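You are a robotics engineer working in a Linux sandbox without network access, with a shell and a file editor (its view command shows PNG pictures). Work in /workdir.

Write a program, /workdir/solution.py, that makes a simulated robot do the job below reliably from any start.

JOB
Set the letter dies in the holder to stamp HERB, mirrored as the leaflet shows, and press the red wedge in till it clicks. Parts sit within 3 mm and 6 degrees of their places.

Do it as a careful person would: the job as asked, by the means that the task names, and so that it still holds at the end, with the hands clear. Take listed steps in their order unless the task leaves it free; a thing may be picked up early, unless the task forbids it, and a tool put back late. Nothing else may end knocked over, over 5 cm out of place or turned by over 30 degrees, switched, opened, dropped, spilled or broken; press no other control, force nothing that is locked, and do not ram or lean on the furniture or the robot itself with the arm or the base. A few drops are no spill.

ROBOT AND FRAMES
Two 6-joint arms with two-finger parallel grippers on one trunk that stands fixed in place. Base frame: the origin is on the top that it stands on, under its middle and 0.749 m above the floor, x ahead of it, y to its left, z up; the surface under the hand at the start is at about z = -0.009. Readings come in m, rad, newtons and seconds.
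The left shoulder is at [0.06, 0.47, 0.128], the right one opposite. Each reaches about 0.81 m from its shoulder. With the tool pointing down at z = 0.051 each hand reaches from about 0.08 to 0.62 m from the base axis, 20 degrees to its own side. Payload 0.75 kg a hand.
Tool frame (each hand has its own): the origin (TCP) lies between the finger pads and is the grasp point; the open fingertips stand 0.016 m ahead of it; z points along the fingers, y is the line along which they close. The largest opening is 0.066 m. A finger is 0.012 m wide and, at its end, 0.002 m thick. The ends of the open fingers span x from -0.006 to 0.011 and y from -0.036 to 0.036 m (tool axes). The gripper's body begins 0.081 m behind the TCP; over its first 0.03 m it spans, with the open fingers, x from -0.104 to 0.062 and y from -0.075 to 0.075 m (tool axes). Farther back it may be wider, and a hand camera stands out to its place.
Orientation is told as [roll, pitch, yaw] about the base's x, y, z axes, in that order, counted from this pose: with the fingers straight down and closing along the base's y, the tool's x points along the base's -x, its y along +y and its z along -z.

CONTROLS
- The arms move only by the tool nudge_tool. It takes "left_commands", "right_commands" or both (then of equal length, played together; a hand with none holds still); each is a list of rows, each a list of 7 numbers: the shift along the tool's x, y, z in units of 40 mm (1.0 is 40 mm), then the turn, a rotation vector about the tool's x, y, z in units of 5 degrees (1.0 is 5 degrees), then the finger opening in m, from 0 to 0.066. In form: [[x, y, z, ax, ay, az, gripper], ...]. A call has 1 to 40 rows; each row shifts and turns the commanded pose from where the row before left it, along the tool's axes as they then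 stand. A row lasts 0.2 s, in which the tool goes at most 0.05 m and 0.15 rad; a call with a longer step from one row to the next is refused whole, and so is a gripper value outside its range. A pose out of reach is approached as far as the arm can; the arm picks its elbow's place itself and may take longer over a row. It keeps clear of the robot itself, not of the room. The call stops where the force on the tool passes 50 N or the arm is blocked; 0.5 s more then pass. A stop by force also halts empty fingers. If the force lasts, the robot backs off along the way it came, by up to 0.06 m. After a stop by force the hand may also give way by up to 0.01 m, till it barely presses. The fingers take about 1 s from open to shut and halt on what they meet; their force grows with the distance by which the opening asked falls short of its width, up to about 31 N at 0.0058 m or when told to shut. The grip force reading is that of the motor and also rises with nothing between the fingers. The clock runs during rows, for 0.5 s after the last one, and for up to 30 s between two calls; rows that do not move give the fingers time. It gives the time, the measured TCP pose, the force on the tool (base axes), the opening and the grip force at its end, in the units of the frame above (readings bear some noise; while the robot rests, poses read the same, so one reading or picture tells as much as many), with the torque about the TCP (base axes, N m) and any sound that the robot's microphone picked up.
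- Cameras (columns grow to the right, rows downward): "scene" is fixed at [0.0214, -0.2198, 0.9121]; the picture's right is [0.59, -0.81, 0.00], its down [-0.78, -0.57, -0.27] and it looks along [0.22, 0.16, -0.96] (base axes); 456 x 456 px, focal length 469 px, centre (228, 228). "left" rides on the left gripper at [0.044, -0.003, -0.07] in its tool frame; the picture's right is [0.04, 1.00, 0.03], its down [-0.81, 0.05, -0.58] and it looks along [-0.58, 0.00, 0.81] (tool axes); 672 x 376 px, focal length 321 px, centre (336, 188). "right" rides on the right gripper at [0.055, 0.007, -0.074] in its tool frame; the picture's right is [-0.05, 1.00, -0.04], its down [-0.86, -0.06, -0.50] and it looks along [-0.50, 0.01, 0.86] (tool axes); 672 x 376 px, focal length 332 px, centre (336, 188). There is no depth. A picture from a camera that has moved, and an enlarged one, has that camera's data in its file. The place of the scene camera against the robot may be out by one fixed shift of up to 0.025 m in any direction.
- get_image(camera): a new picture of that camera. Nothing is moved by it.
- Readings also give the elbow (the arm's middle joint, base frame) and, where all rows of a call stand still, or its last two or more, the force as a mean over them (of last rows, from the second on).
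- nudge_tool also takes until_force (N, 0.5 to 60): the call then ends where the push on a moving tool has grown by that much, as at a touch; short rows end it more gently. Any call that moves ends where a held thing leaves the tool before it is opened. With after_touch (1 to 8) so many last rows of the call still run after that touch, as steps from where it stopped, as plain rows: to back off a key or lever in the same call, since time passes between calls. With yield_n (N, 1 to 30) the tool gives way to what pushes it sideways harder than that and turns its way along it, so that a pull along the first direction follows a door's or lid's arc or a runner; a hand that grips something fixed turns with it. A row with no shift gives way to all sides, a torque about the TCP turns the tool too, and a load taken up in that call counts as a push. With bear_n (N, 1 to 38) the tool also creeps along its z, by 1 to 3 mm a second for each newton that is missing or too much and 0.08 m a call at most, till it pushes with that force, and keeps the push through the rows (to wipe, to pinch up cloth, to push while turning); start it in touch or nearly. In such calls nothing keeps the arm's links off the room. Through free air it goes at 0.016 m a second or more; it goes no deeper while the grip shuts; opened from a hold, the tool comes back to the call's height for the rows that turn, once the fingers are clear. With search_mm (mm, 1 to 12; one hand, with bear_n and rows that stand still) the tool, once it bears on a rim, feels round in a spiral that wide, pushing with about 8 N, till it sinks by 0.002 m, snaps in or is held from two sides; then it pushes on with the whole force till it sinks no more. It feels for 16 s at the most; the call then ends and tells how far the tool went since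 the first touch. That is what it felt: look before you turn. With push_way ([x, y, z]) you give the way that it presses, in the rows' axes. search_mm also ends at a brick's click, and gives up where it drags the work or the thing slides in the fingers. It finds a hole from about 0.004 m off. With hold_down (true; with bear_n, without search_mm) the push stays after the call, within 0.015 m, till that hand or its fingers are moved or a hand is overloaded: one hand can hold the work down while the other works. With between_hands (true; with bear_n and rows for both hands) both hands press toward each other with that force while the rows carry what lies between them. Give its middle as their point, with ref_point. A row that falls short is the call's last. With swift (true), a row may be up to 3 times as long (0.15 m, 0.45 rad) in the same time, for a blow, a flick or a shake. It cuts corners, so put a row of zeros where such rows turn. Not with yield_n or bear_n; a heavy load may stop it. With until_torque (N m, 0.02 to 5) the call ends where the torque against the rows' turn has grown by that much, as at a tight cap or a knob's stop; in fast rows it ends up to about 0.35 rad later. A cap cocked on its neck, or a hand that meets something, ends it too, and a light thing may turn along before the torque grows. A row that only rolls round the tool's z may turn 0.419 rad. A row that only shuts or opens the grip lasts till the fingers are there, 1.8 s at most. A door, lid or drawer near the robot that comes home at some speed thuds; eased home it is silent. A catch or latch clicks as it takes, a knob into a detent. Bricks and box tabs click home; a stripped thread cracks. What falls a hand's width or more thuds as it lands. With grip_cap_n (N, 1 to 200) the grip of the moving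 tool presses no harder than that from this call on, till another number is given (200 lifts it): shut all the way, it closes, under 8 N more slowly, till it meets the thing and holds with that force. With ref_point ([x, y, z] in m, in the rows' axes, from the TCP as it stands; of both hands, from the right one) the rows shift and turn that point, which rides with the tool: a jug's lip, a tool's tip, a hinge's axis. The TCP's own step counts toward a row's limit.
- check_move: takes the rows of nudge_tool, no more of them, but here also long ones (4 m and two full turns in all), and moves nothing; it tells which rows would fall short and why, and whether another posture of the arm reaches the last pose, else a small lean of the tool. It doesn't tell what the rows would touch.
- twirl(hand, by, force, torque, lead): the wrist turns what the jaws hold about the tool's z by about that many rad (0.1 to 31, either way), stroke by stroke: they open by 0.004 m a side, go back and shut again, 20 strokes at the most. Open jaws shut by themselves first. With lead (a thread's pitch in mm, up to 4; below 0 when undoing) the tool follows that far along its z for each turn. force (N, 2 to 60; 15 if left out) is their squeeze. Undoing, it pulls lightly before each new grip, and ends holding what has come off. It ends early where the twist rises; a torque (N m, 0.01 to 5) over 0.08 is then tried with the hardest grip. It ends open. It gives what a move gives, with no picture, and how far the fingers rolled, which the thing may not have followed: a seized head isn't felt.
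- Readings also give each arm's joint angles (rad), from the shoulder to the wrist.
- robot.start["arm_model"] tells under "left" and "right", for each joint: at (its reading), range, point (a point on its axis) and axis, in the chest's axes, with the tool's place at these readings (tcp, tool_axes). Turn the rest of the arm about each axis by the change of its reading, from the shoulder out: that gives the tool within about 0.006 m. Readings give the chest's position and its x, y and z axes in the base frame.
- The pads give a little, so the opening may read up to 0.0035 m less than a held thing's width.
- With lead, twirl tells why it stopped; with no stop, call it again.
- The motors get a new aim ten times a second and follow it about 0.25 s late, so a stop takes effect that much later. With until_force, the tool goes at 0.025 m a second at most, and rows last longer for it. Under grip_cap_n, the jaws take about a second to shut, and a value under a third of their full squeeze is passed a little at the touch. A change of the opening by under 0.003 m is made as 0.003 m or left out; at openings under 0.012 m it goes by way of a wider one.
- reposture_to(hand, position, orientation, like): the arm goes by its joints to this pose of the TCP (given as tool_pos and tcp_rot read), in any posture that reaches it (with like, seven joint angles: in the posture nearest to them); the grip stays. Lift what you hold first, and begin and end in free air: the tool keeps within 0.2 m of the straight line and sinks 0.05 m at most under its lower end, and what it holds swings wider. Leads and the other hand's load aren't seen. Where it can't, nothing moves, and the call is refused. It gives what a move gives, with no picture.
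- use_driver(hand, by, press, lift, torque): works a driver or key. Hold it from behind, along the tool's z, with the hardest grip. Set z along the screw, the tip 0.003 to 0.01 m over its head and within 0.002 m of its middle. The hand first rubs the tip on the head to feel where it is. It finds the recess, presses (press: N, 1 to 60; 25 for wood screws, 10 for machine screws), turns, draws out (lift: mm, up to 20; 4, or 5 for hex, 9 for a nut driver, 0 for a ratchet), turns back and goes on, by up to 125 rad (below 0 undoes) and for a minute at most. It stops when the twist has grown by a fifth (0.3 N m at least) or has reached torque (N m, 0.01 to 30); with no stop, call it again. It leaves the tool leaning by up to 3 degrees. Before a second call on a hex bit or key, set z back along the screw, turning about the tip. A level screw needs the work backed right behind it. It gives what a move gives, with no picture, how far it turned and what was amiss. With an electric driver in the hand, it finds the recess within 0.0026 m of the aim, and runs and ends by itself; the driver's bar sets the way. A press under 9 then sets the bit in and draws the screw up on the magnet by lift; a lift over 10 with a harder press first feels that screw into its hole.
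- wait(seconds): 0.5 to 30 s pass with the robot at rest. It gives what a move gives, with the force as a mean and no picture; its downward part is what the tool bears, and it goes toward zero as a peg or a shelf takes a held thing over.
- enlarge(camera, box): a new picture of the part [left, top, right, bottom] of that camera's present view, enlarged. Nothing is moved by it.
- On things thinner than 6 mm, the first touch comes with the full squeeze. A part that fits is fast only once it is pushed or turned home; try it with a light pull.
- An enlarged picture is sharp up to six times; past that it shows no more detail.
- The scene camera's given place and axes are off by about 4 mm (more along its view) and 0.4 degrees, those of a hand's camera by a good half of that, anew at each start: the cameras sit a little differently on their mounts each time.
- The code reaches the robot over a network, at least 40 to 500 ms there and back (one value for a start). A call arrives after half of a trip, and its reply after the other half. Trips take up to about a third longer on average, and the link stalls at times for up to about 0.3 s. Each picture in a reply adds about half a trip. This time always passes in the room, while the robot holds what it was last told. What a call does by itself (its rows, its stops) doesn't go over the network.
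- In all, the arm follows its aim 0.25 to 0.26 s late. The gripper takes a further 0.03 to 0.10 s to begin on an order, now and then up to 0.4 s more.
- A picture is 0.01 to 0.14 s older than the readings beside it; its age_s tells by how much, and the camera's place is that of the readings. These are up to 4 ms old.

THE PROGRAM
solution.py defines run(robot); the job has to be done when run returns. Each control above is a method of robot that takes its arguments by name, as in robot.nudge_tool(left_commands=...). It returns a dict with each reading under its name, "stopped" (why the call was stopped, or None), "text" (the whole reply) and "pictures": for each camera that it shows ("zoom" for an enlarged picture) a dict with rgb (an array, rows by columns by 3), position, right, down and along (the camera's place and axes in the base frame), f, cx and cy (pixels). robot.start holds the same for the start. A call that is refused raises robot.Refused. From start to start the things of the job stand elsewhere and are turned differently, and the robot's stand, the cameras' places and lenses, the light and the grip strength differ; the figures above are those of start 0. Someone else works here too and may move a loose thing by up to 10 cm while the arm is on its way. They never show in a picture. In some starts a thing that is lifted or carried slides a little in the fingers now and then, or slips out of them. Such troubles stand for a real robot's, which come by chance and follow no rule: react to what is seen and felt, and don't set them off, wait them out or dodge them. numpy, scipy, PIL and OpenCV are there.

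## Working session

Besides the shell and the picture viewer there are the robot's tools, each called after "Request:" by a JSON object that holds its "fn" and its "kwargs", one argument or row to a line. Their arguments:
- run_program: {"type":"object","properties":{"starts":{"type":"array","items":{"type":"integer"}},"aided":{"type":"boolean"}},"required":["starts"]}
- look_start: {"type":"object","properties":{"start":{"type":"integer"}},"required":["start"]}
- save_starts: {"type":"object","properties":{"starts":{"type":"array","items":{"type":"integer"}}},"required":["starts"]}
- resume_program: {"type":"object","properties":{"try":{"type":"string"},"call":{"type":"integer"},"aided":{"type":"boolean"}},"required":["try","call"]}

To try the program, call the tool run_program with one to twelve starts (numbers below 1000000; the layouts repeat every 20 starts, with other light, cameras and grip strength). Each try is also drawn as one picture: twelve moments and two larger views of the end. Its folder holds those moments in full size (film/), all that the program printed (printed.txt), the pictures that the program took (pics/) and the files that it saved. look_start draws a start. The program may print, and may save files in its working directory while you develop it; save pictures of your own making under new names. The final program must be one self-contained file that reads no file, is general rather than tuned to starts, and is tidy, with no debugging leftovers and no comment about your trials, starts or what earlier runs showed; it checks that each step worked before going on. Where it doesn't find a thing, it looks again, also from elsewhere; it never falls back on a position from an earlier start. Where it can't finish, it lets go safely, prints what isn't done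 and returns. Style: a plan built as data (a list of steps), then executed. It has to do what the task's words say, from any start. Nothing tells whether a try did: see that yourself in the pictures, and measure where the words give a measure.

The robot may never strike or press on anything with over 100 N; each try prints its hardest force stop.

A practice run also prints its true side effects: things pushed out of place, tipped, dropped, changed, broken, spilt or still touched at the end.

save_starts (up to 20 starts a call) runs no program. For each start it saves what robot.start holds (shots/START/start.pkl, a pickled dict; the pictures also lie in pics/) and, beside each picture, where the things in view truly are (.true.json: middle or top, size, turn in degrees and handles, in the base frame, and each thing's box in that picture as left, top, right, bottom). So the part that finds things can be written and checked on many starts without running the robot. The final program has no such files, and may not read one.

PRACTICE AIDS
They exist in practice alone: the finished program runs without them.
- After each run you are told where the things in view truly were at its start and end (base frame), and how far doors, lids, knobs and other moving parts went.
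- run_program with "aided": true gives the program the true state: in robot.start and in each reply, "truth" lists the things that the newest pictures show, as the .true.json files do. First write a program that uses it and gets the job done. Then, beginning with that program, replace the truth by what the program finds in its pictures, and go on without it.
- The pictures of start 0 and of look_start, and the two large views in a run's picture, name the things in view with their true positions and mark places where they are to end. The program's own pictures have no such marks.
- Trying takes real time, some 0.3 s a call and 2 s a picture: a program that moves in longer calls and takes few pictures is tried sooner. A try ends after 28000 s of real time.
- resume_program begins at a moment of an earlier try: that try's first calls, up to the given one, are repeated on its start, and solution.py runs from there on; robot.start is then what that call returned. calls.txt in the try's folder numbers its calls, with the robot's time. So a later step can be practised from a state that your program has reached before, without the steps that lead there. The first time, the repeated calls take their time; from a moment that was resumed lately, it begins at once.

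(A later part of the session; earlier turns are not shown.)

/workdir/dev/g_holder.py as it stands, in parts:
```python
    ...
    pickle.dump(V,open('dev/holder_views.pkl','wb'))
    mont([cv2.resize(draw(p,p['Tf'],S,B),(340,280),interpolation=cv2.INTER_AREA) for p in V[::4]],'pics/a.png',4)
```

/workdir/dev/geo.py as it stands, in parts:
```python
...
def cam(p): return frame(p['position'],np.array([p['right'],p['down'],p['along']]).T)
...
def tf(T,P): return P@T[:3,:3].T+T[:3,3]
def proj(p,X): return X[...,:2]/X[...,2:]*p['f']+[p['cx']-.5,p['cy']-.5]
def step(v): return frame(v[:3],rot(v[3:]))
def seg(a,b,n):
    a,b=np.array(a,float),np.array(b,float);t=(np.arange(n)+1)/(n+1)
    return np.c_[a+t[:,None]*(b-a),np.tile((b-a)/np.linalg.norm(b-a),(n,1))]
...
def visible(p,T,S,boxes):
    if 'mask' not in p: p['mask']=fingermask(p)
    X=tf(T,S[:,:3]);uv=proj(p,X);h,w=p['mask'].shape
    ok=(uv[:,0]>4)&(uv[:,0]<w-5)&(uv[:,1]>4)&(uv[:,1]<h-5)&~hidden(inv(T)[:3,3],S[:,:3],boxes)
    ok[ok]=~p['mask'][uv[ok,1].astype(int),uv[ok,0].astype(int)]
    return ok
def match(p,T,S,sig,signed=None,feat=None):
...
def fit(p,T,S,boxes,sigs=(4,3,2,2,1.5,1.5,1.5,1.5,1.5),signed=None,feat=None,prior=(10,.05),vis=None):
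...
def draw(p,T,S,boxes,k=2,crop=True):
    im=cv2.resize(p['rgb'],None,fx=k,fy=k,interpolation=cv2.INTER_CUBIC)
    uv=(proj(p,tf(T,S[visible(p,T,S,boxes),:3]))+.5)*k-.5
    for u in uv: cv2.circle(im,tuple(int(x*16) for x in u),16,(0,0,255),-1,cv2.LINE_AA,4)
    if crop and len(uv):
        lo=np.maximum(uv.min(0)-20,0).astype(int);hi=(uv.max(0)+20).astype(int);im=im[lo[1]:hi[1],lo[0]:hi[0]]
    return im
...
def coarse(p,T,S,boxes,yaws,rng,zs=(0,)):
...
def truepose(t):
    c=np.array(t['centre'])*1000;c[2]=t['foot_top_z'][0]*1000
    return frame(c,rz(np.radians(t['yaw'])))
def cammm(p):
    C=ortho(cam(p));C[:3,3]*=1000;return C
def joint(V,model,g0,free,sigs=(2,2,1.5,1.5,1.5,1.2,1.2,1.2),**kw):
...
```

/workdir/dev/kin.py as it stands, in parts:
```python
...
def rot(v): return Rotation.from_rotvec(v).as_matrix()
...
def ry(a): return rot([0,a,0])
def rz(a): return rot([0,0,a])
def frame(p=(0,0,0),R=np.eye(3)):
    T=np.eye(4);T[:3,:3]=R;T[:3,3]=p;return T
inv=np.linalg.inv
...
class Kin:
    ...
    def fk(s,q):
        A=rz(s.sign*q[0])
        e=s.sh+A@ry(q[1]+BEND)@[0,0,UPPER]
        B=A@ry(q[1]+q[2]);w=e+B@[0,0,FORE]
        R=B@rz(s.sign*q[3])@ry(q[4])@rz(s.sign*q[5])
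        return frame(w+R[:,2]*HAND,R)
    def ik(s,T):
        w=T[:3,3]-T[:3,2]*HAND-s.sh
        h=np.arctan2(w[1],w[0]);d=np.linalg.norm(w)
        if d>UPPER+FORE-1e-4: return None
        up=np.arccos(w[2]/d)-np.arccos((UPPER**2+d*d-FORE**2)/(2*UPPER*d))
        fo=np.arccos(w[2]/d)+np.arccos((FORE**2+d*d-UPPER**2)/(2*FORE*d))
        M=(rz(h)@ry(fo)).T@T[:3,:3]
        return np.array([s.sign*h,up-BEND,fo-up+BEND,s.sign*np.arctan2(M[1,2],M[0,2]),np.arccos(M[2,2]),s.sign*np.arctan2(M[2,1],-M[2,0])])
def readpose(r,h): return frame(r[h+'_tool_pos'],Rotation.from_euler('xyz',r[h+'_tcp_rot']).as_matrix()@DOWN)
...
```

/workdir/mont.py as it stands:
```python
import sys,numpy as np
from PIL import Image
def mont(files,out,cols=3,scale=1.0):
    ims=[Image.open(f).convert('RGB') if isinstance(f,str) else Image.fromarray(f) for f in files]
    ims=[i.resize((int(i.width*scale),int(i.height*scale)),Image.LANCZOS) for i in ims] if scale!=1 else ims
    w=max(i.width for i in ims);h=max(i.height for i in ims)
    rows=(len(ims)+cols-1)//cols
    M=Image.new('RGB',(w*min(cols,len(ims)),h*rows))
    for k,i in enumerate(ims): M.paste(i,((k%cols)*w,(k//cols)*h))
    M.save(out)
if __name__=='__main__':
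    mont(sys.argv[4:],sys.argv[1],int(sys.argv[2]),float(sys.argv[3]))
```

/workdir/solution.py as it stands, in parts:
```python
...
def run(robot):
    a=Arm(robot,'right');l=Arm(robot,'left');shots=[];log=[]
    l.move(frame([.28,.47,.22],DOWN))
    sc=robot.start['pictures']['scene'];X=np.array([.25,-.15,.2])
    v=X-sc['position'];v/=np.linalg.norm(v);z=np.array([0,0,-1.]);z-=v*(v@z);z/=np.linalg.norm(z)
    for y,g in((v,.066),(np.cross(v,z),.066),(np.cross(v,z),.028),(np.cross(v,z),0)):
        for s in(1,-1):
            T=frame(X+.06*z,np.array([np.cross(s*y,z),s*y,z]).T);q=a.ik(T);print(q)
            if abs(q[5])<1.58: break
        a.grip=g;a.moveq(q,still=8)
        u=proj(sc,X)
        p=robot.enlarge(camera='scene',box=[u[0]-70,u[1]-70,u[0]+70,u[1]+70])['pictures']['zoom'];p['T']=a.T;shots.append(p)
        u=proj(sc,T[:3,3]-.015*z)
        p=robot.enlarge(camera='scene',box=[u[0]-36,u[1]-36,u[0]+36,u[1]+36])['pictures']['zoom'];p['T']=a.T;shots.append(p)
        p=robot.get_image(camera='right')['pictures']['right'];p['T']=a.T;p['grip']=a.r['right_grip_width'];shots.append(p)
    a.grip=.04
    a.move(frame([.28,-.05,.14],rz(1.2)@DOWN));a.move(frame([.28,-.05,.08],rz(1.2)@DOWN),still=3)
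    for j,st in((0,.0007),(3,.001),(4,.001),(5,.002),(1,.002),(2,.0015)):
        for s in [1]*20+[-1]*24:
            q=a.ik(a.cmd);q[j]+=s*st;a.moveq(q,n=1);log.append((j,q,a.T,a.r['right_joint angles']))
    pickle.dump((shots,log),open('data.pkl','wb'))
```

```bash
cd /workdir && cat > dev/a6.py <<'E'
from geo import *
shots,log=pickle.load(open('runs/007_start4/data.pkl','rb'))
ims=[]
for i in(0,3,9,1,7,10):
    p=shots[i];im=(255*(p['rgb']/255.)**.55).astype(np.uint8);T=inv(cam(p))@p['T'];ax=0 if i<3 else 1
    st=20 if i%3==0 else 10
    for a in range(-120,121,st):
        for z in range(-200,21,st):
            X=np.zeros(3);X[ax]=a;X[2]=z;u=proj(p,tf(T,X/1000));cv2.circle(im,tuple(np.round(u).astype(int)),2 if a==0 or z==0 else 1,(255,0,0) if a>0 else (0,0,255),-1)
    ims.append(im)
mont(ims,'pics/a.png',3)
k=Kin('right');im=np.full((2*330,1350,3),255,np.uint8)
for n,j in enumerate((0,3,4,5,1,2)):
    L=[l for l in log if l[0]==j];q=L[0][1];e=np.eye(6)[j]*1e-5;J=(k.fk(q+e)-k.fk(q))[:3,3]/1e-5
    c=np.array([l[1][j] for l in L])-q[j]
    m=np.array([(l[2]-L[0][2])[:3,3]@J/(J@J) for l in L]) if j!=5 else np.array([k.ik(l[2])[5] for l in L])-q[j]
    o=np.array([np.linalg.norm((l[2]-L[0][2])[:3,3]-J*x) for l,x in zip(L,m)])/max(np.linalg.norm(J),.1)
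    sc=220/np.ptp(c)
    for arr,col in((c,(255,0,0)),(m,(0,0,255)),(o,(0,160,0))):
        cv2.polylines(im,[np.c_[np.arange(44)*10+450*(n%3),330*(n//3)+250-arr*sc].astype(np.int32)],False,col,1,cv2.LINE_AA)
    cv2.putText(im,f'j{j} ptp {np.ptp(c)*1000:.0f}',(450*(n%3)+10,330*(n//3)+20),0,.5,(0,0,0))
    print(j,np.round(np.diff(m)*1e4).astype(int).tolist())
cv2.imwrite('pics/b.png',im)
E
python3 dev/a6.py
```

```text
0 [0, 0, -6, 0, 6, 4, 0, 1, 3, 0, 23, 8, 0, 9, 19, 0, 1, 0, 1, 0, 10, 0, 0, 0, 0, 0, 0, 0, 0, 1, -1, 0, -1, 0, 1, 2, 0, 0, -14, -3, 0, -5, -16]
3 [-4, 0, 0, 0, 0, 66, 0, 0, 2, -2, -2, 5, 35, 28, 0, 0, 0, 0, 52, -14, -7, 0, 0, 0, -32, -32, -4, 0, 0, 0, -12, -113, 0, -5, 0, 0, 0, 0, 0, 0, 5, -5, 0]
4 [-4, 0, 59, -2, 0, 0, 0, 0, 0, 0, 0, 0, 47, 0, 11, 0, 45, 0, 7, 22, -7, 0, 0, 0, 0, 0, -47, 0, 0, 0, -29, -85, 0, 0, 0, 0, 0, 0, -44, -16, 0, 0, 4]
5 [0, 12, 5, 28, -11, 0, 0, 107, 0, 20, 0, 0, 27, 46, 17, 0, 0, 13, 163, 14, -90, -2, 0, 0, -16, -1, 0, -37, -1, -2, 0, -80, -60, -77, 1, -2, 0, 0, -15, 0, -41, 2, -50]
1 [-1, 0, -3, -1, 26, 15, 23, 2, 75, 19, 0, 12, 16, 42, 43, 0, 13, 8, 58, 0, -29, 1, 0, 0, 1, -1, 0, 0, 0, 7, 1, -3, -11, -25, 1, -55, -6, -7, -24, -16, -9, -15, -8]
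2 [0, -9, -11, -4, 51, 33, 2, 0, -7, 6, 18, -2, 32, 5, 20, -2, 1, 51, 3, 2, 5, 14, 0, -29, -35, -2, -34, -5, 0, -2, -24, -4, 17, 8, 2, -36, -7, -43, -34, 0, 2, -32, -30]
```

View /workdir/pics/a.png

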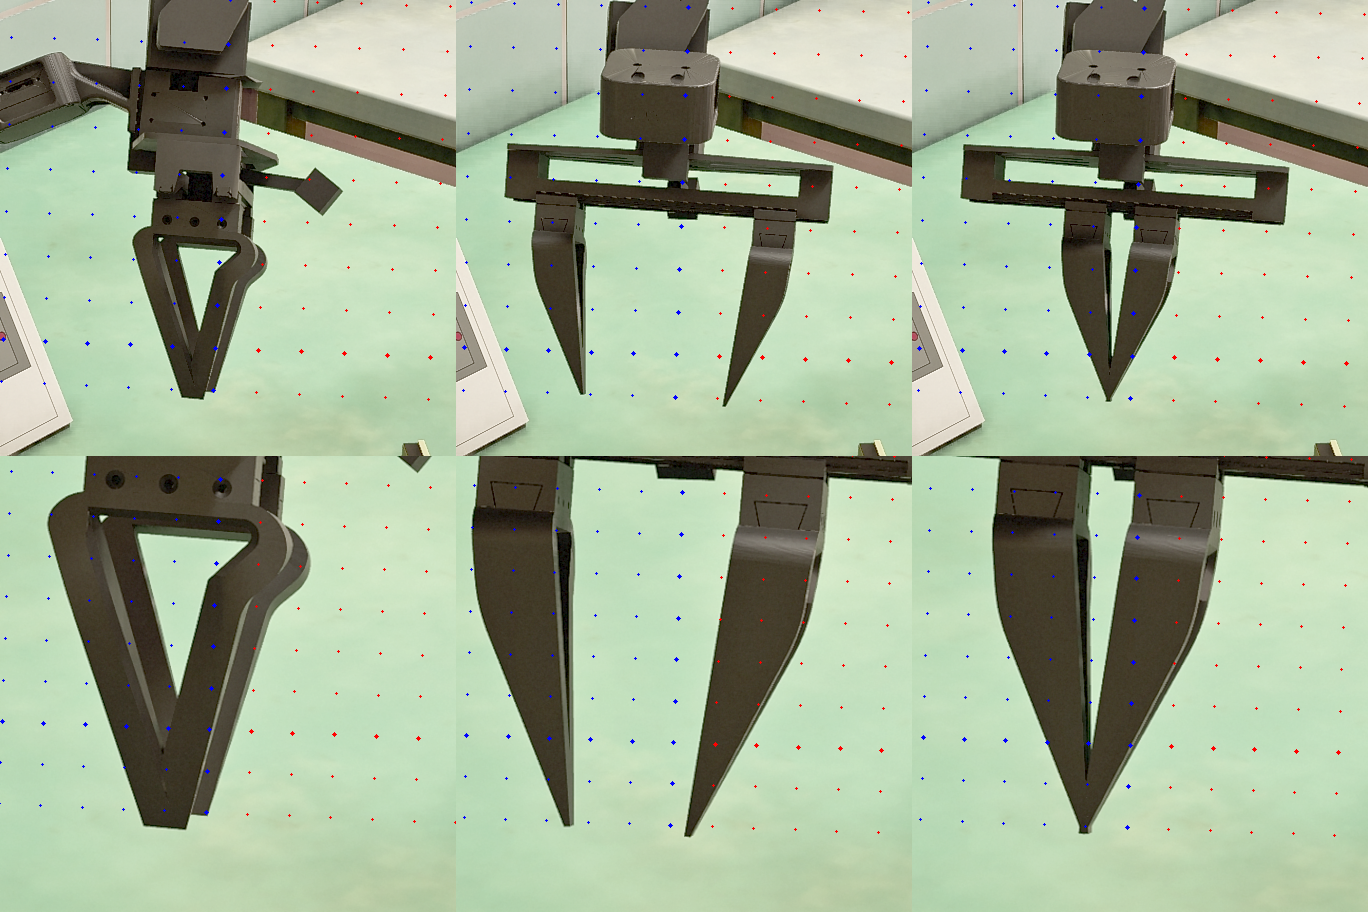

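View /workdir/pics/b.png

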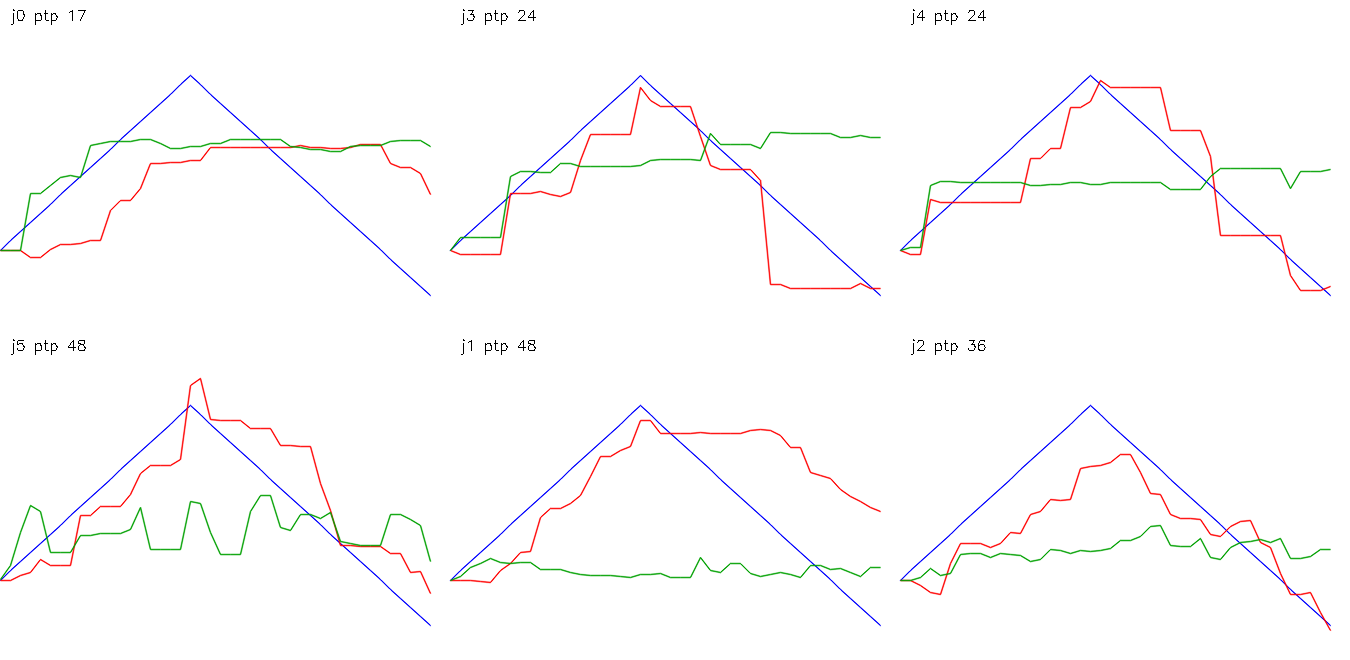

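```bash
cd /workdir && cat > dev/g_die.py <<'E'
from geo import *
WID=dict(b=17.2,r=18.42,e=16.0,h=19.55,a=20.7,s=15.2,l=14.2)
def model(g):
    w,l,h,z0=g;w/=2;l/=2
    c=[(-w,-l),(w,-l),(w,l),(-w,l)];S=[]
    for i in range(4):
        S+=[seg((*c[i],h),(*c[(i+1)%4],h),20),seg((*c[i],z0),(*c[(i+1)%4],z0),14),seg((*c[i],z0),(*c[i],h),20)]
    return np.vstack(S),[((-w,-l,z0),(w,l,h)),((-w+2,-12,0),(w-2,12,28))]
def blob(p):
    im=cv2.GaussianBlur(p['rgb'],(0,0),1.5).astype(int)
    m=((im[...,0]>im[...,1]-8)&(im[...,0]>im[...,2]+25)&(im[...,0]>150)).astype(np.uint8)
    m=cv2.morphologyEx(m,cv2.MORPH_OPEN,np.ones((7,7)))
    n,lab,st,ce=cv2.connectedComponentsWithStats(m)
    if n<2: return None
    i=1+np.argmax(st[1:,4]/(1+(np.linalg.norm(ce[1:]-[336,188],axis=1)/80)**2));return st[i,:2]+st[i,2:4]/2
if __name__=='__main__':
    V=[]
    for st in(5,7,12):
        for p in pickle.load(open(f'runs/006_start{st}/data.pkl','rb')):
            if not p['tag'].startswith('letter') or not p['zoom']:continue
            c=p['tag'][7];t=p['truth'][p['tag']];s=p['truth']['die holder']['size'][0]/.14 if c in 'herb' else t['size'][1]/.028
            T=inv(cammm(p))@truepose(t);T[:3,3]/=s;p['st']=st;p['s']=s;p['c']=c
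            b=blob(p)
            if b is None: continue
            X=tf(T,np.array([0,0,28.]));d=np.r_[(b-[p['cx'],p['cy']])/p['f'],1]
            T=frame(R=rot(np.cross(X/np.linalg.norm(X),d/np.linalg.norm(d))))@T
            S,B=model(np.array([WID[c],28,25,0]));p['mask']=np.zeros(p['rgb'].shape[:2],bool)
            T=coarse(p,T,S,B,np.radians(np.arange(-6,6.1,2)),16,(-.04,0,.04))
            T,q,_=fit(p,T,S,B,sigs=(4,4,3,3,3,2,2,2),prior=(10,.02));p['Tf']=T;p['q']=q;V.append(p)
    ims=[]
    for c in WID:
        W=[p for p in V if p['c']==c and p['q']>.2]
        g=joint(W,model,np.array([WID[c],28,25,0]),[0,3],sigs=(3,3,2,2,2,2));print(c,g,np.round([p['q'] for p in W],2))
        ims+=[cv2.resize(draw(p,p['Tf'],*model(g)),(190,190),interpolation=cv2.INTER_AREA) for p in (W*2)[:12:2]+W[-1:]]
    pickle.dump(V,open('dev/die_views.pkl','wb'))
    mont(ims,'pics/a.png',7)
E
time python3 dev/g_die.py
```

```text
b [16.8054 28.     25.      0.0811] [0.46 0.36 0.45 0.56 0.53 0.43]
r [18.4196 28.     25.     -0.0185] [0.42 0.32 0.46 0.51 0.45 0.38 0.53 0.55 0.4  0.37 0.44 0.53]
e [15.8179 28.     25.     -0.0889] [0.54 0.41 0.42 0.44 0.52 0.49 0.42 0.48 0.56 0.43 0.37 0.55]
h [19.6582 28.     25.      0.0764] [0.38 0.4  0.36 0.54 0.54 0.6  0.57 0.51 0.52 0.53 0.49]
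a [20.3369 28.     25.      0.5641] [0.53 0.46 0.47 0.55 0.41 0.47 0.38 0.5  0.49 0.34 0.38 0.42]
s [14.8046 28.     25.      0.2842] [0.54 0.48 0.61 0.46 0.44 0.43 0.54 0.52 0.4  0.43 0.41]
l [13.8481 28.     25.      0.2568] [0.35 0.49 0.49 0.46 0.49 0.48 0.52 0.48 0.42 0.58 0.46 0.39]
real	0m25.002s
user	0m24.379s
sys	0m0.924s
```

View /workdir/pics/a.png

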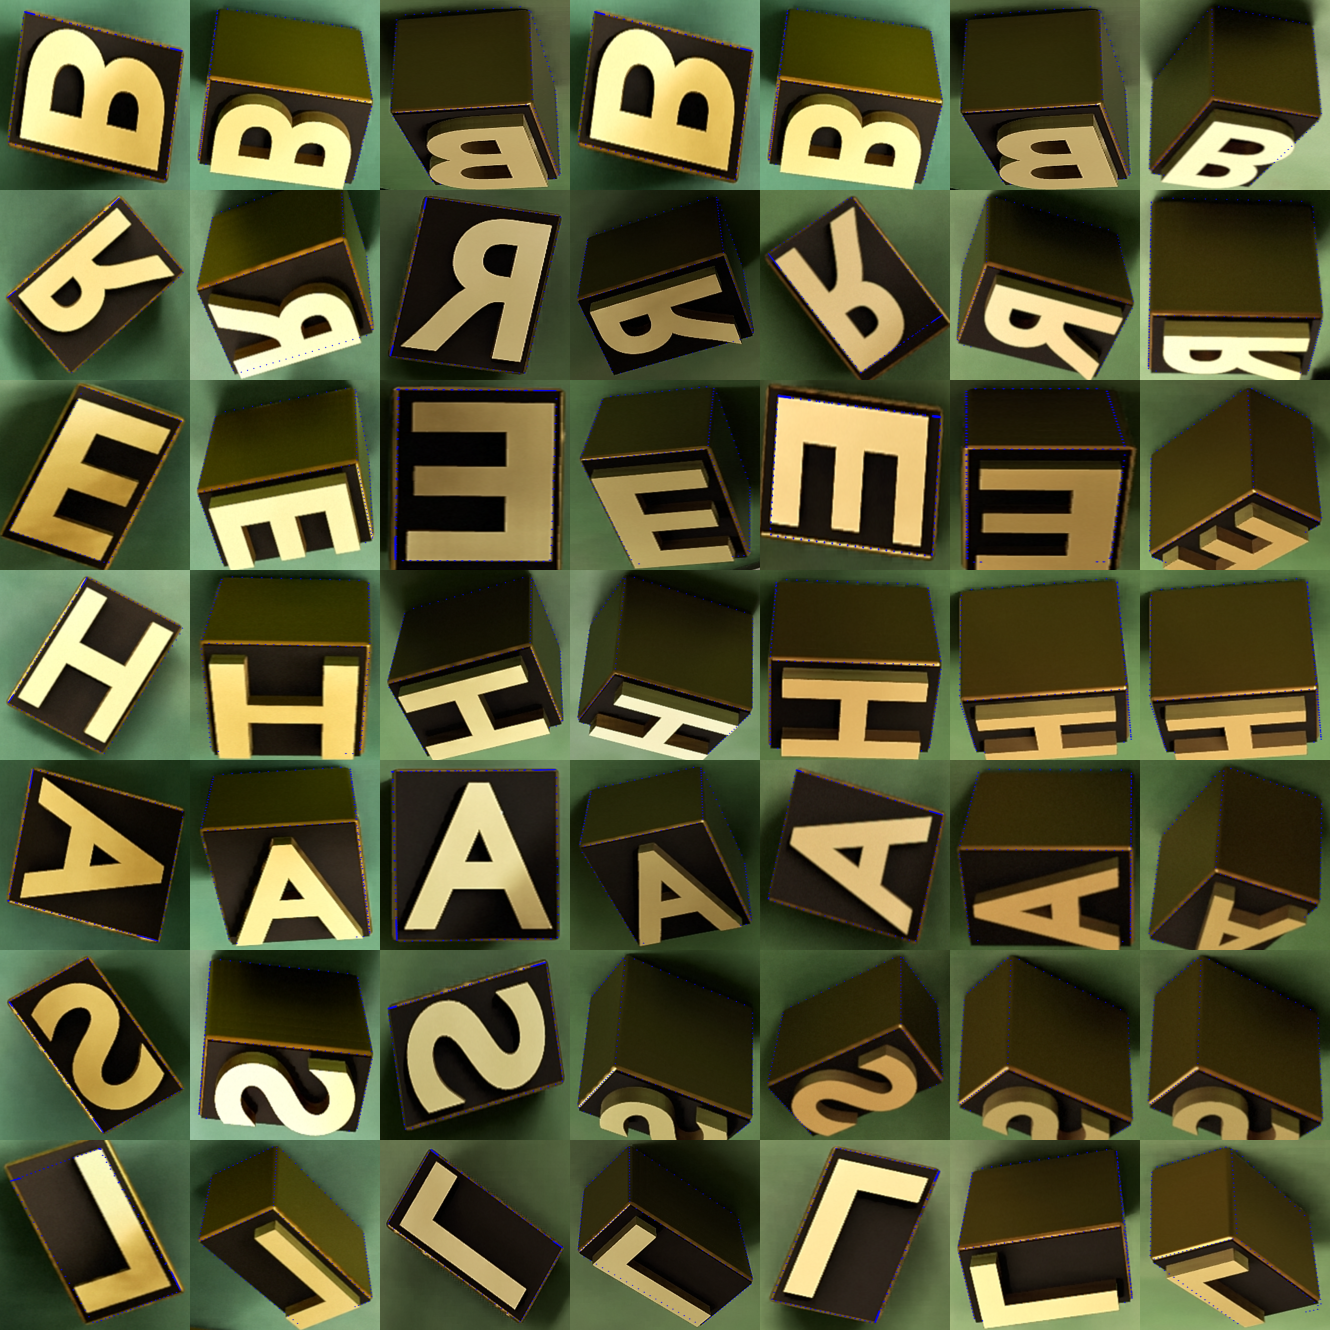

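```bash
cd /workdir && cat > dev/g_die2.py <<'E'
from g_die import *
import g_die
V=pickle.load(open('dev/die_views.pkl','rb'))
ims=[];out={}
def rect(W,z=28):
    k=10;xs,ys=np.meshgrid(np.arange(-120,121)/k,-np.arange(-150,151)/k);R=[]
    for p in W:
        e=inv(p['Tf'])[:3,3]
        if e[2]/np.linalg.norm(e)<.7: continue
        uv=proj(p,tf(p['Tf'],np.dstack([xs,ys,xs*0+z]))).astype(np.float32)
        r=cv2.remap(p['rgb'][...,0].astype(np.float32),uv[...,0],uv[...,1],cv2.INTER_CUBIC)
        r[(abs(xs)>WID[p['c']]/2-.6)|(abs(ys)>13.2)]=30
        R.append(r/np.percentile(r,88))
    return np.median(R,0)
for c in WID:
    W=[p for p in V if p['c']==c and p['q']>.3]
    for it in range(2):
        r=rect(W)
        cs,_=cv2.findContours((cv2.resize(r,None,fx=4,fy=4)>.58).astype(np.uint8),cv2.RETR_LIST,cv2.CHAIN_APPROX_NONE)
        polys=[((cv2.approxPolyDP(x,8.5,True)[:,0]-1.5)/40-[12,15])*[1,-1] for x in cs if len(x)>200]
        def model(g):
            S,B=g_die.model(g[:4]);L=[]
            for P in polys:
                for a,b in zip(P,np.roll(P,-1,0)): L.append(seg((*(a*g[7]+g[5:7]),g[4]),(*(b*g[7]+g[5:7]),g[4]),max(1,int(np.linalg.norm(b-a)))))
            return np.vstack([S]+L),B[:1]+[(B[1][0],(*B[1][1][:2],g[4]))]
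        g=joint(W,model,np.array([WID[c],28,25,0,28,0,0,1.]),[0,3,4,5,6,7],sigs=(3,2,2,2))
    polys=[P*g[7]+g[5:7] for P in polys];out[c]=polys
    print(c,g.round(2),[P.round(1).tolist() for P in polys])
    im=np.dstack([np.clip(rect(W)*220,0,255).astype(np.uint8)]*3).copy()
    for P in polys: cv2.polylines(im,[np.int32((P*[1,-1]+[12,15])*160)],True,(255,0,0),1,cv2.LINE_AA,4)
    ims.append(im)
mont(ims,'pics/a.png',4)
pickle.dump(V,open('dev/die_views2.pkl','wb'))
E
time python3 dev/g_die2.py
cat > dev/g_wedge.py <<'E'
from geo import *
from scipy.spatial import ConvexHull
def verts(g):
    w,l,h,th,tx,ty=g
    return [[(sx*a/2,sy*b/2,z-h/2) for sx,sy in((-1,-1),(1,-1),(1,1),(-1,1))] for a,b,z in((w-2*tx,l-2*ty,0),(w,l,th),(w,l,h))]
def model(g):
    R=verts(g);S=[]
    for k in range(3):
        for i in range(4):
            S.append(seg(R[k][i],R[k][(i+1)%4],14))
            if k: S.append(seg(R[k-1][i],R[k][i],14 if k==2 else 6))
    return np.vstack(S),[]
g0=np.array([13.85,20,24.5,6,1.5,0.0])
S,B=model(g0);eq=ConvexHull(np.array(verts(g0)).reshape(-1,3)).equations
on=abs(S[:,:3]@eq[:,:3].T+eq[:,3])<1e-6
def vis(T):
    f=eq@inv(T)[:,3]>0
    return (on&f).any(1)&(on&~f).any(1)
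V=[]
for st in(5,7,12):
    for p in pickle.load(open(f'runs/006_start{st}/data.pkl','rb')):
        if 'wedge' not in p['tag'] or not p['zoom']:continue
        t=p['truth'][p['tag']];s=p['truth']['die holder']['size'][0]/.14
        im=p['rgb'].astype(np.float32);p['feat']=np.clip((im[...,0]-im[...,1])/(im[...,0]+im[...,1]+20),-.2,.5)*150
        p['mask']=np.zeros(p['rgb'].shape[:2],bool)
        n,lab,stt,ce=cv2.connectedComponentsWithStats((p['feat']>30).astype(np.uint8));b=ce[1+np.argmax(stt[1:,4])]
        res=[]
        for k in range(4):
            T=inv(cammm(p))@frame(np.array(t['centre'])*1000,rz(np.radians(t['yaw']+90*k))@ry(np.pi/2));T[:3,3]/=s
            X=T[:3,3];d=np.r_[(b-[p['cx'],p['cy']])/p['f'],1]
            T=frame(R=rot(np.cross(X/np.linalg.norm(X),d/np.linalg.norm(d))))@T
            T,q,_=fit(p,T,S,B,sigs=(6,6,4,4,3,3,3,2,2,2),prior=(10,.003),feat=p['feat'],vis=vis);res.append((q,k,T))
        print(st,np.round([r[0] for r in res],2),end=' ');p['q'],_,p['Tf']=max(res,key=lambda r:r[0]);V.append(p)
print(joint(V,model,g0,[0,2,3,4,5],sigs=(3,2,2,2,2),vis=vis,prior=(10,.005)))
E
time python3 dev/g_wedge.py
```

```text
b [16.96 28.   25.    0.18 28.37 -0.05 -0.1   1.  ] [[[-2.7, -3.3], [-1.5, -2.5], [-0.4, -2.2], [3.1, -2.1], [3.1, -7.5], [-0.3, -7.5], [-2.0, -6.9], [-2.8, -6.1], [-3.1, -5.0]], [[3.1, 7.4], [3.2, 2.4], [0.9, 2.4], [-0.6, 3.1], [-1.4, 4.8], [-1.1, 6.5], [0.5, 7.4]], [[7.3, 11.8], [1.2, 11.8], [-1.3, 11.5], [-3.4, 10.6], [-5.1, 8.4], [-5.6, 6.3], [-5.6, 4.2], [-5.0, 2.5], [-3.8, 0.9], [-5.7, -0.7], [-6.7, -2.0], [-7.2, -3.5], [-7.3, -5.8], [-6.9, -7.6], [-6.1, -9.1], [-5.0, -10.2], [-3.2, -11.3], [-0.0, -11.9], [7.3, -11.9]]]
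r [18.18 28.   25.    0.18 28.37 -0.01 -0.03  1.  ] [[[1.2, 7.3], [2.7, 7.6], [4.1, 7.4], [4.0, 2.2], [2.0, 2.2], [0.6, 3.2], [0.2, 4.4], [0.2, 5.8], [0.5, 6.6]], [[7.9, 11.9], [0.9, 11.7], [-1.1, 10.8], [-2.9, 9.0], [-3.7, 6.9], [-3.9, 4.0], [-3.3, 1.7], [-1.5, -0.7], [-3.2, -3.1], [-7.8, -11.5], [-7.7, -11.9], [-3.3, -12.0], [0.9, -4.3], [2.2, -2.8], [3.4, -2.3], [4.2, -2.6], [4.1, -11.8], [8.0, -11.9]]]
e [15.77 28.   25.    0.13 28.4  -0.17 -0.21  0.99] [[[6.7, 11.9], [-6.2, 11.9], [-6.5, 11.5], [-6.3, 7.4], [2.2, 7.4], [2.3, 2.5], [-6.0, 2.3], [-6.4, -1.5], [-5.9, -2.2], [2.1, -2.0], [2.3, -6.9], [2.1, -7.3], [-6.6, -7.4], [-7.0, -11.8], [6.3, -11.9], [6.8, -11.6]]]
h [19.47 28.   25.   -0.02 28.36 -0.03  0.01  1.  ] [[[8.6, 11.7], [5.4, 11.8], [4.5, 11.5], [4.6, 2.3], [-4.4, 2.2], [-4.5, 11.6], [-8.5, 11.7], [-8.5, -11.9], [-4.5, -11.8], [-4.5, -2.8], [-4.2, -2.2], [-2.2, -2.2], [4.3, -2.2], [4.6, -2.8], [4.6, -11.8], [8.6, -11.8]]]
a [20.55 28.   25.    0.04 28.47 -0.01 -0.    1.01] [[[0.3, 3.9], [1.6, -0.9], [-1.4, -0.9], [-0.3, 3.1]], [[-1.0, 11.9], [-9.1, -11.8], [-5.4, -11.8], [-3.1, -5.4], [2.7, -5.4], [3.3, -5.7], [5.4, -11.9], [8.9, -11.9], [9.0, -11.1], [1.5, 11.8]]]
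s [14.89 28.   25.    0.18 28.41  0.06 -0.05  1.  ] [[[-0.7, 11.9], [-3.0, 11.4], [-5.6, 10.0], [-5.6, 4.7], [-2.6, 6.9], [-0.4, 7.5], [1.0, 7.3], [2.0, 6.7], [2.2, 6.1], [2.1, 5.0], [1.3, 3.9], [-2.8, 1.2], [-4.9, -0.8], [-6.1, -3.3], [-6.3, -5.8], [-5.8, -8.2], [-4.5, -10.2], [-2.5, -11.6], [-0.2, -12.0], [3.2, -11.4], [6.2, -9.5], [6.1, -3.5], [3.8, -6.1], [1.2, -7.5], [-0.2, -7.7], [-1.2, -7.4], [-2.1, -6.5], [-2.3, -5.5], [-1.9, -4.4], [-0.9, -3.2], [3.3, -0.3], [5.1, 1.5], [6.2, 3.7], [6.4, 5.7], [5.9, 8.1], [4.4, 10.2], [2.3, 11.4]]]
l [13.93 28.   25.    0.01 28.37 -0.02  0.11  0.99] [[[5.6, 11.9], [2.0, 11.5], [2.0, -7.1], [-5.9, -7.5], [-5.9, -11.7], [5.1, -11.9], [5.7, -11.6], [5.9, 3.5]]]
5 [0.55 0.26 0.55 0.27] 5 [0.39 0.31 0.38 0.25] 5 [0.43 0.32 0.42 0.27] 5 [0.43 0.37 0.5  0.31] 5 [0.41 0.38 0.49 0.33] 5 [0.31 0.35 0.53 0.3 ] 5 [0.37 0.26 0.54 0.27] 7 [0.49 0.24 0.5  0.26] 7 [0.37 0.13 0.38 0.19] 7 [0.48 0.24 0.41 0.24] 7 [0.35 0.19 0.31 0.24] 7 [0.32 0.3  0.52 0.37] 7 [0.38 0.27 0.39 0.3 ] 7 [0.33 0.33 0.51 0.26] 12 [0.55 0.34 0.55 0.31] 12 [0.44 0.31 0.53 0.25] 12 [0.51 0.33 0.6  0.31] 12 [0.41 0.38 0.59 0.34] 12 [0.37 0.35 0.61 0.37] 12 [0.45 0.39 0.48 0.37] 12 [0.49 0.27 0.57 0.32] [12.8768 20.     24.001   5.4082  1.0525  0.2829]
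real	0m6.681s
user	0m6.693s
sys	0m0.188s

real	0m2.125s
user	0m2.212s
sys	0m0.123s
```

View /workdir/pics/a.png

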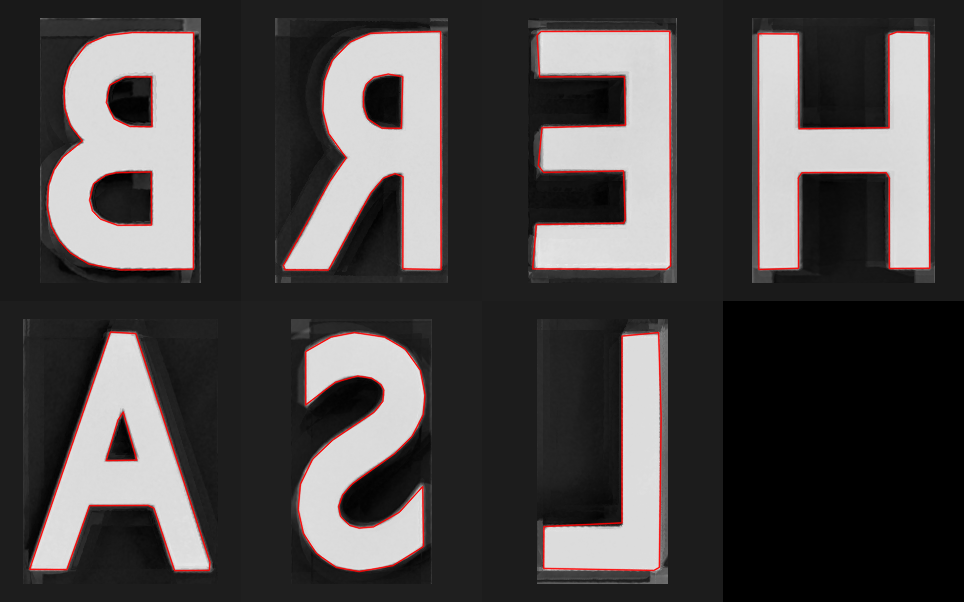

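```bash
cd /workdir && cat > dev/g_finger.py <<'E'
from geo import *
names='zt x0 x1 yi th s0 s1 si so tilt'.split()
g0=np.array([16,-4,6,0,2,.3,.3,.07,.42,0])
def model(g,w=66):
    zt,x0,x1,yi,th,s0,s1,si,so,tl=g;S=[]
    for s in(1,-1):
        y=w/2+yi
        S+=[seg((x0,s*y,zt-tl),(x0-s0*40,s*(y+si*40),zt-tl-40),24),seg((x1,s*(y+th),zt+tl),(x1+s1*25,s*(y+th+so*25),zt+tl-25),20),seg((x0,s*y,zt-tl),(x1,s*y,zt+tl),8),seg((x1,s*y,zt+tl),(x1+s1*35,s*(y+si*35),zt+tl-35),20)]
    return np.vstack(S),[]
V=[]
for i in range(20):
    d=pickle.load(open(f'shots/{i}/start.pkl','rb'))
    for h in('left','right'):
        p=d['pictures'][h];p['T']=readpose(d,h);p['grip']=d[h+'_grip_width'];p['id']=(i,h);V.append(p)
for p in pickle.load(open('runs/007_start4/data.pkl','rb'))[0][8:9]: p['id']=(4,'right');V+=[p]*1;print(p['grip'])
ids=sorted({p['id'] for p in V})
for p in V:
    T=p['T'].copy();T[:3,3]*=1000;p['T0']=inv(cammm(p))@T;p['mask']=np.zeros(p['rgb'].shape[:2],bool)
    p['feat']=np.sqrt(p['rgb'].astype(np.float32)+4)*14
    S,B=model(g0,p['grip']*1000);T=coarse(p,p['T0'],S,B,[0],25,(-.06,-.03,0,.03,.06));p['v']=np.r_[(T-p['T0'])[:3,3],0,0,0]
g=g0.copy();X={p['id']:p['v'] for p in V[::-1]}
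for sig in(6,5,4,4,3,3,2,2,2,1.5,1.5,1.5,1.5):
    n=len(g)+6*len(ids);pr=np.r_[np.ones(len(g))*1e-2,np.tile([2.3**-2]*3+[.004**-2]*3,len(ids))];A=np.diag(pr);b=pr*np.r_[g-g0,np.concatenate([X[i] for i in ids])];rs=[]
    for p in V:
        S,B=model(g,p['grip']*1000);v=X[p['id']];p['Tf']=step(v)@p['T0'];ok=visible(p,p['Tf'],S,B);tg,nn,w=match(p,p['Tf'],S[ok],sig,feat=p['feat'])
        f=lambda x:((proj(p,tf(step(x[-6:])@p['T0'],model(x[:-6],p['grip']*1000)[0][ok,:3]))-tg)*nn).sum(1)
        x=np.r_[g,v];r=f(x);J=np.array([(f(x+e*1e-4)-r)/1e-4 for e in np.eye(len(x))]).T;w=w/(1+(r/.5/sig)**2)*.3
        k=np.r_[np.arange(len(g)),len(g)+6*ids.index(p['id'])+np.arange(6)];A[np.ix_(k,k)]+=J.T@(J*w[:,None]);b[k]+=J.T@(w*r);rs.append(np.median(abs(r)))
    d=-np.linalg.solve(A,b);g+=d[:len(g)]
    for j,i in enumerate(ids):X[i]=X[i]+d[len(g)+6*j:][:6]
print(' '.join(f'{n}={v:.3f}' for n,v in zip(names,g)));print(np.round(rs,2));M=np.array(list(X.values()));print(M.mean(0),M.std(0))
mont([draw(p,p['Tf'],*model(g,p['grip']*1000),k=1,crop=False) for p in (V[0],V[3],V[-1],V[30])],'pics/a.png',2)
E
time python3 dev/g_finger.py
```

```text
0.028
zt=15.768 x0=-2.407 x1=7.964 yi=0.066 th=-0.329 s0=0.332 s1=0.312 si=0.086 so=0.115 tilt=0.115
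[0.27 0.19 0.24 0.23 0.17 0.1  0.33 0.2  0.28 0.13 0.2  0.12 0.18 0.15 0.12 0.22 0.21 0.28 0.16 0.25 0.21 0.33 0.23 0.13 0.18 0.19 0.27 0.23 0.36 0.13 0.36 0.27 0.3  0.24 0.13 0.1  0.21 0.2  0.11
 0.23 0.29]
[ 0.1325  0.0037  0.0016 -0.0001  0.0001 -0.0003] [1.3319 1.4192 3.1304 0.0019 0.001  0.0043]
real	0m6.531s
user	0m6.305s
sys	0m0.329s
```

View /workdir/pics/a.png

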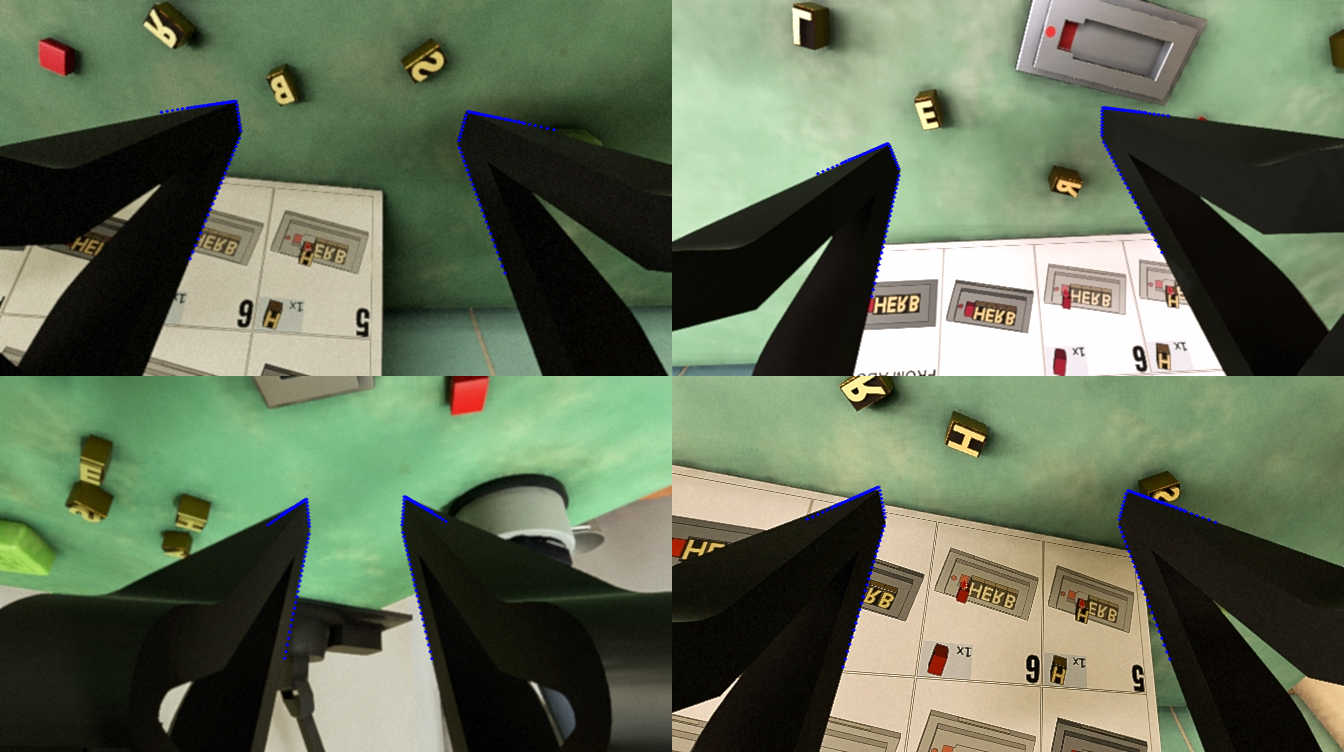

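```bash
cd /workdir && sed -i 's/,seg((x1,s\*y,zt+tl),(x1+s1\*35,s\*(y+si\*35),zt+tl-35),20)\]/]/; s/np.ones(len(g))\*1e-2/[.01,.01,.01,.01,100,.01,.01,.01,1e4,.01]/; s/g0=np.array.*/g0=np.array([16,-2.4,8,0,1.5,.33,.27,.086,.45,0])/' dev/g_finger.py && python3 dev/g_finger.py
```

```text
0.028
zt=14.944 x0=-1.963 x1=7.933 yi=-0.223 th=1.498 s0=0.347 s1=0.198 si=0.093 so=0.449 tilt=-0.060
[0.08 0.07 0.09 0.12 0.13 0.09 0.07 0.05 0.07 0.2  0.08 0.14 0.11 0.08 0.08 0.08 0.11 0.09 0.08 0.13 0.11 0.12 0.06 0.12 0.07 0.13 0.08 0.05 0.08 0.15 0.07 0.13 0.07 0.1  0.09 0.07 0.07 0.06 0.06
 0.09 0.29]
[ 0.1348  0.0022  0.0132 -0.      0.     -0.0006] [1.2987 1.505  3.1197 0.0006 0.0007 0.0024]
```

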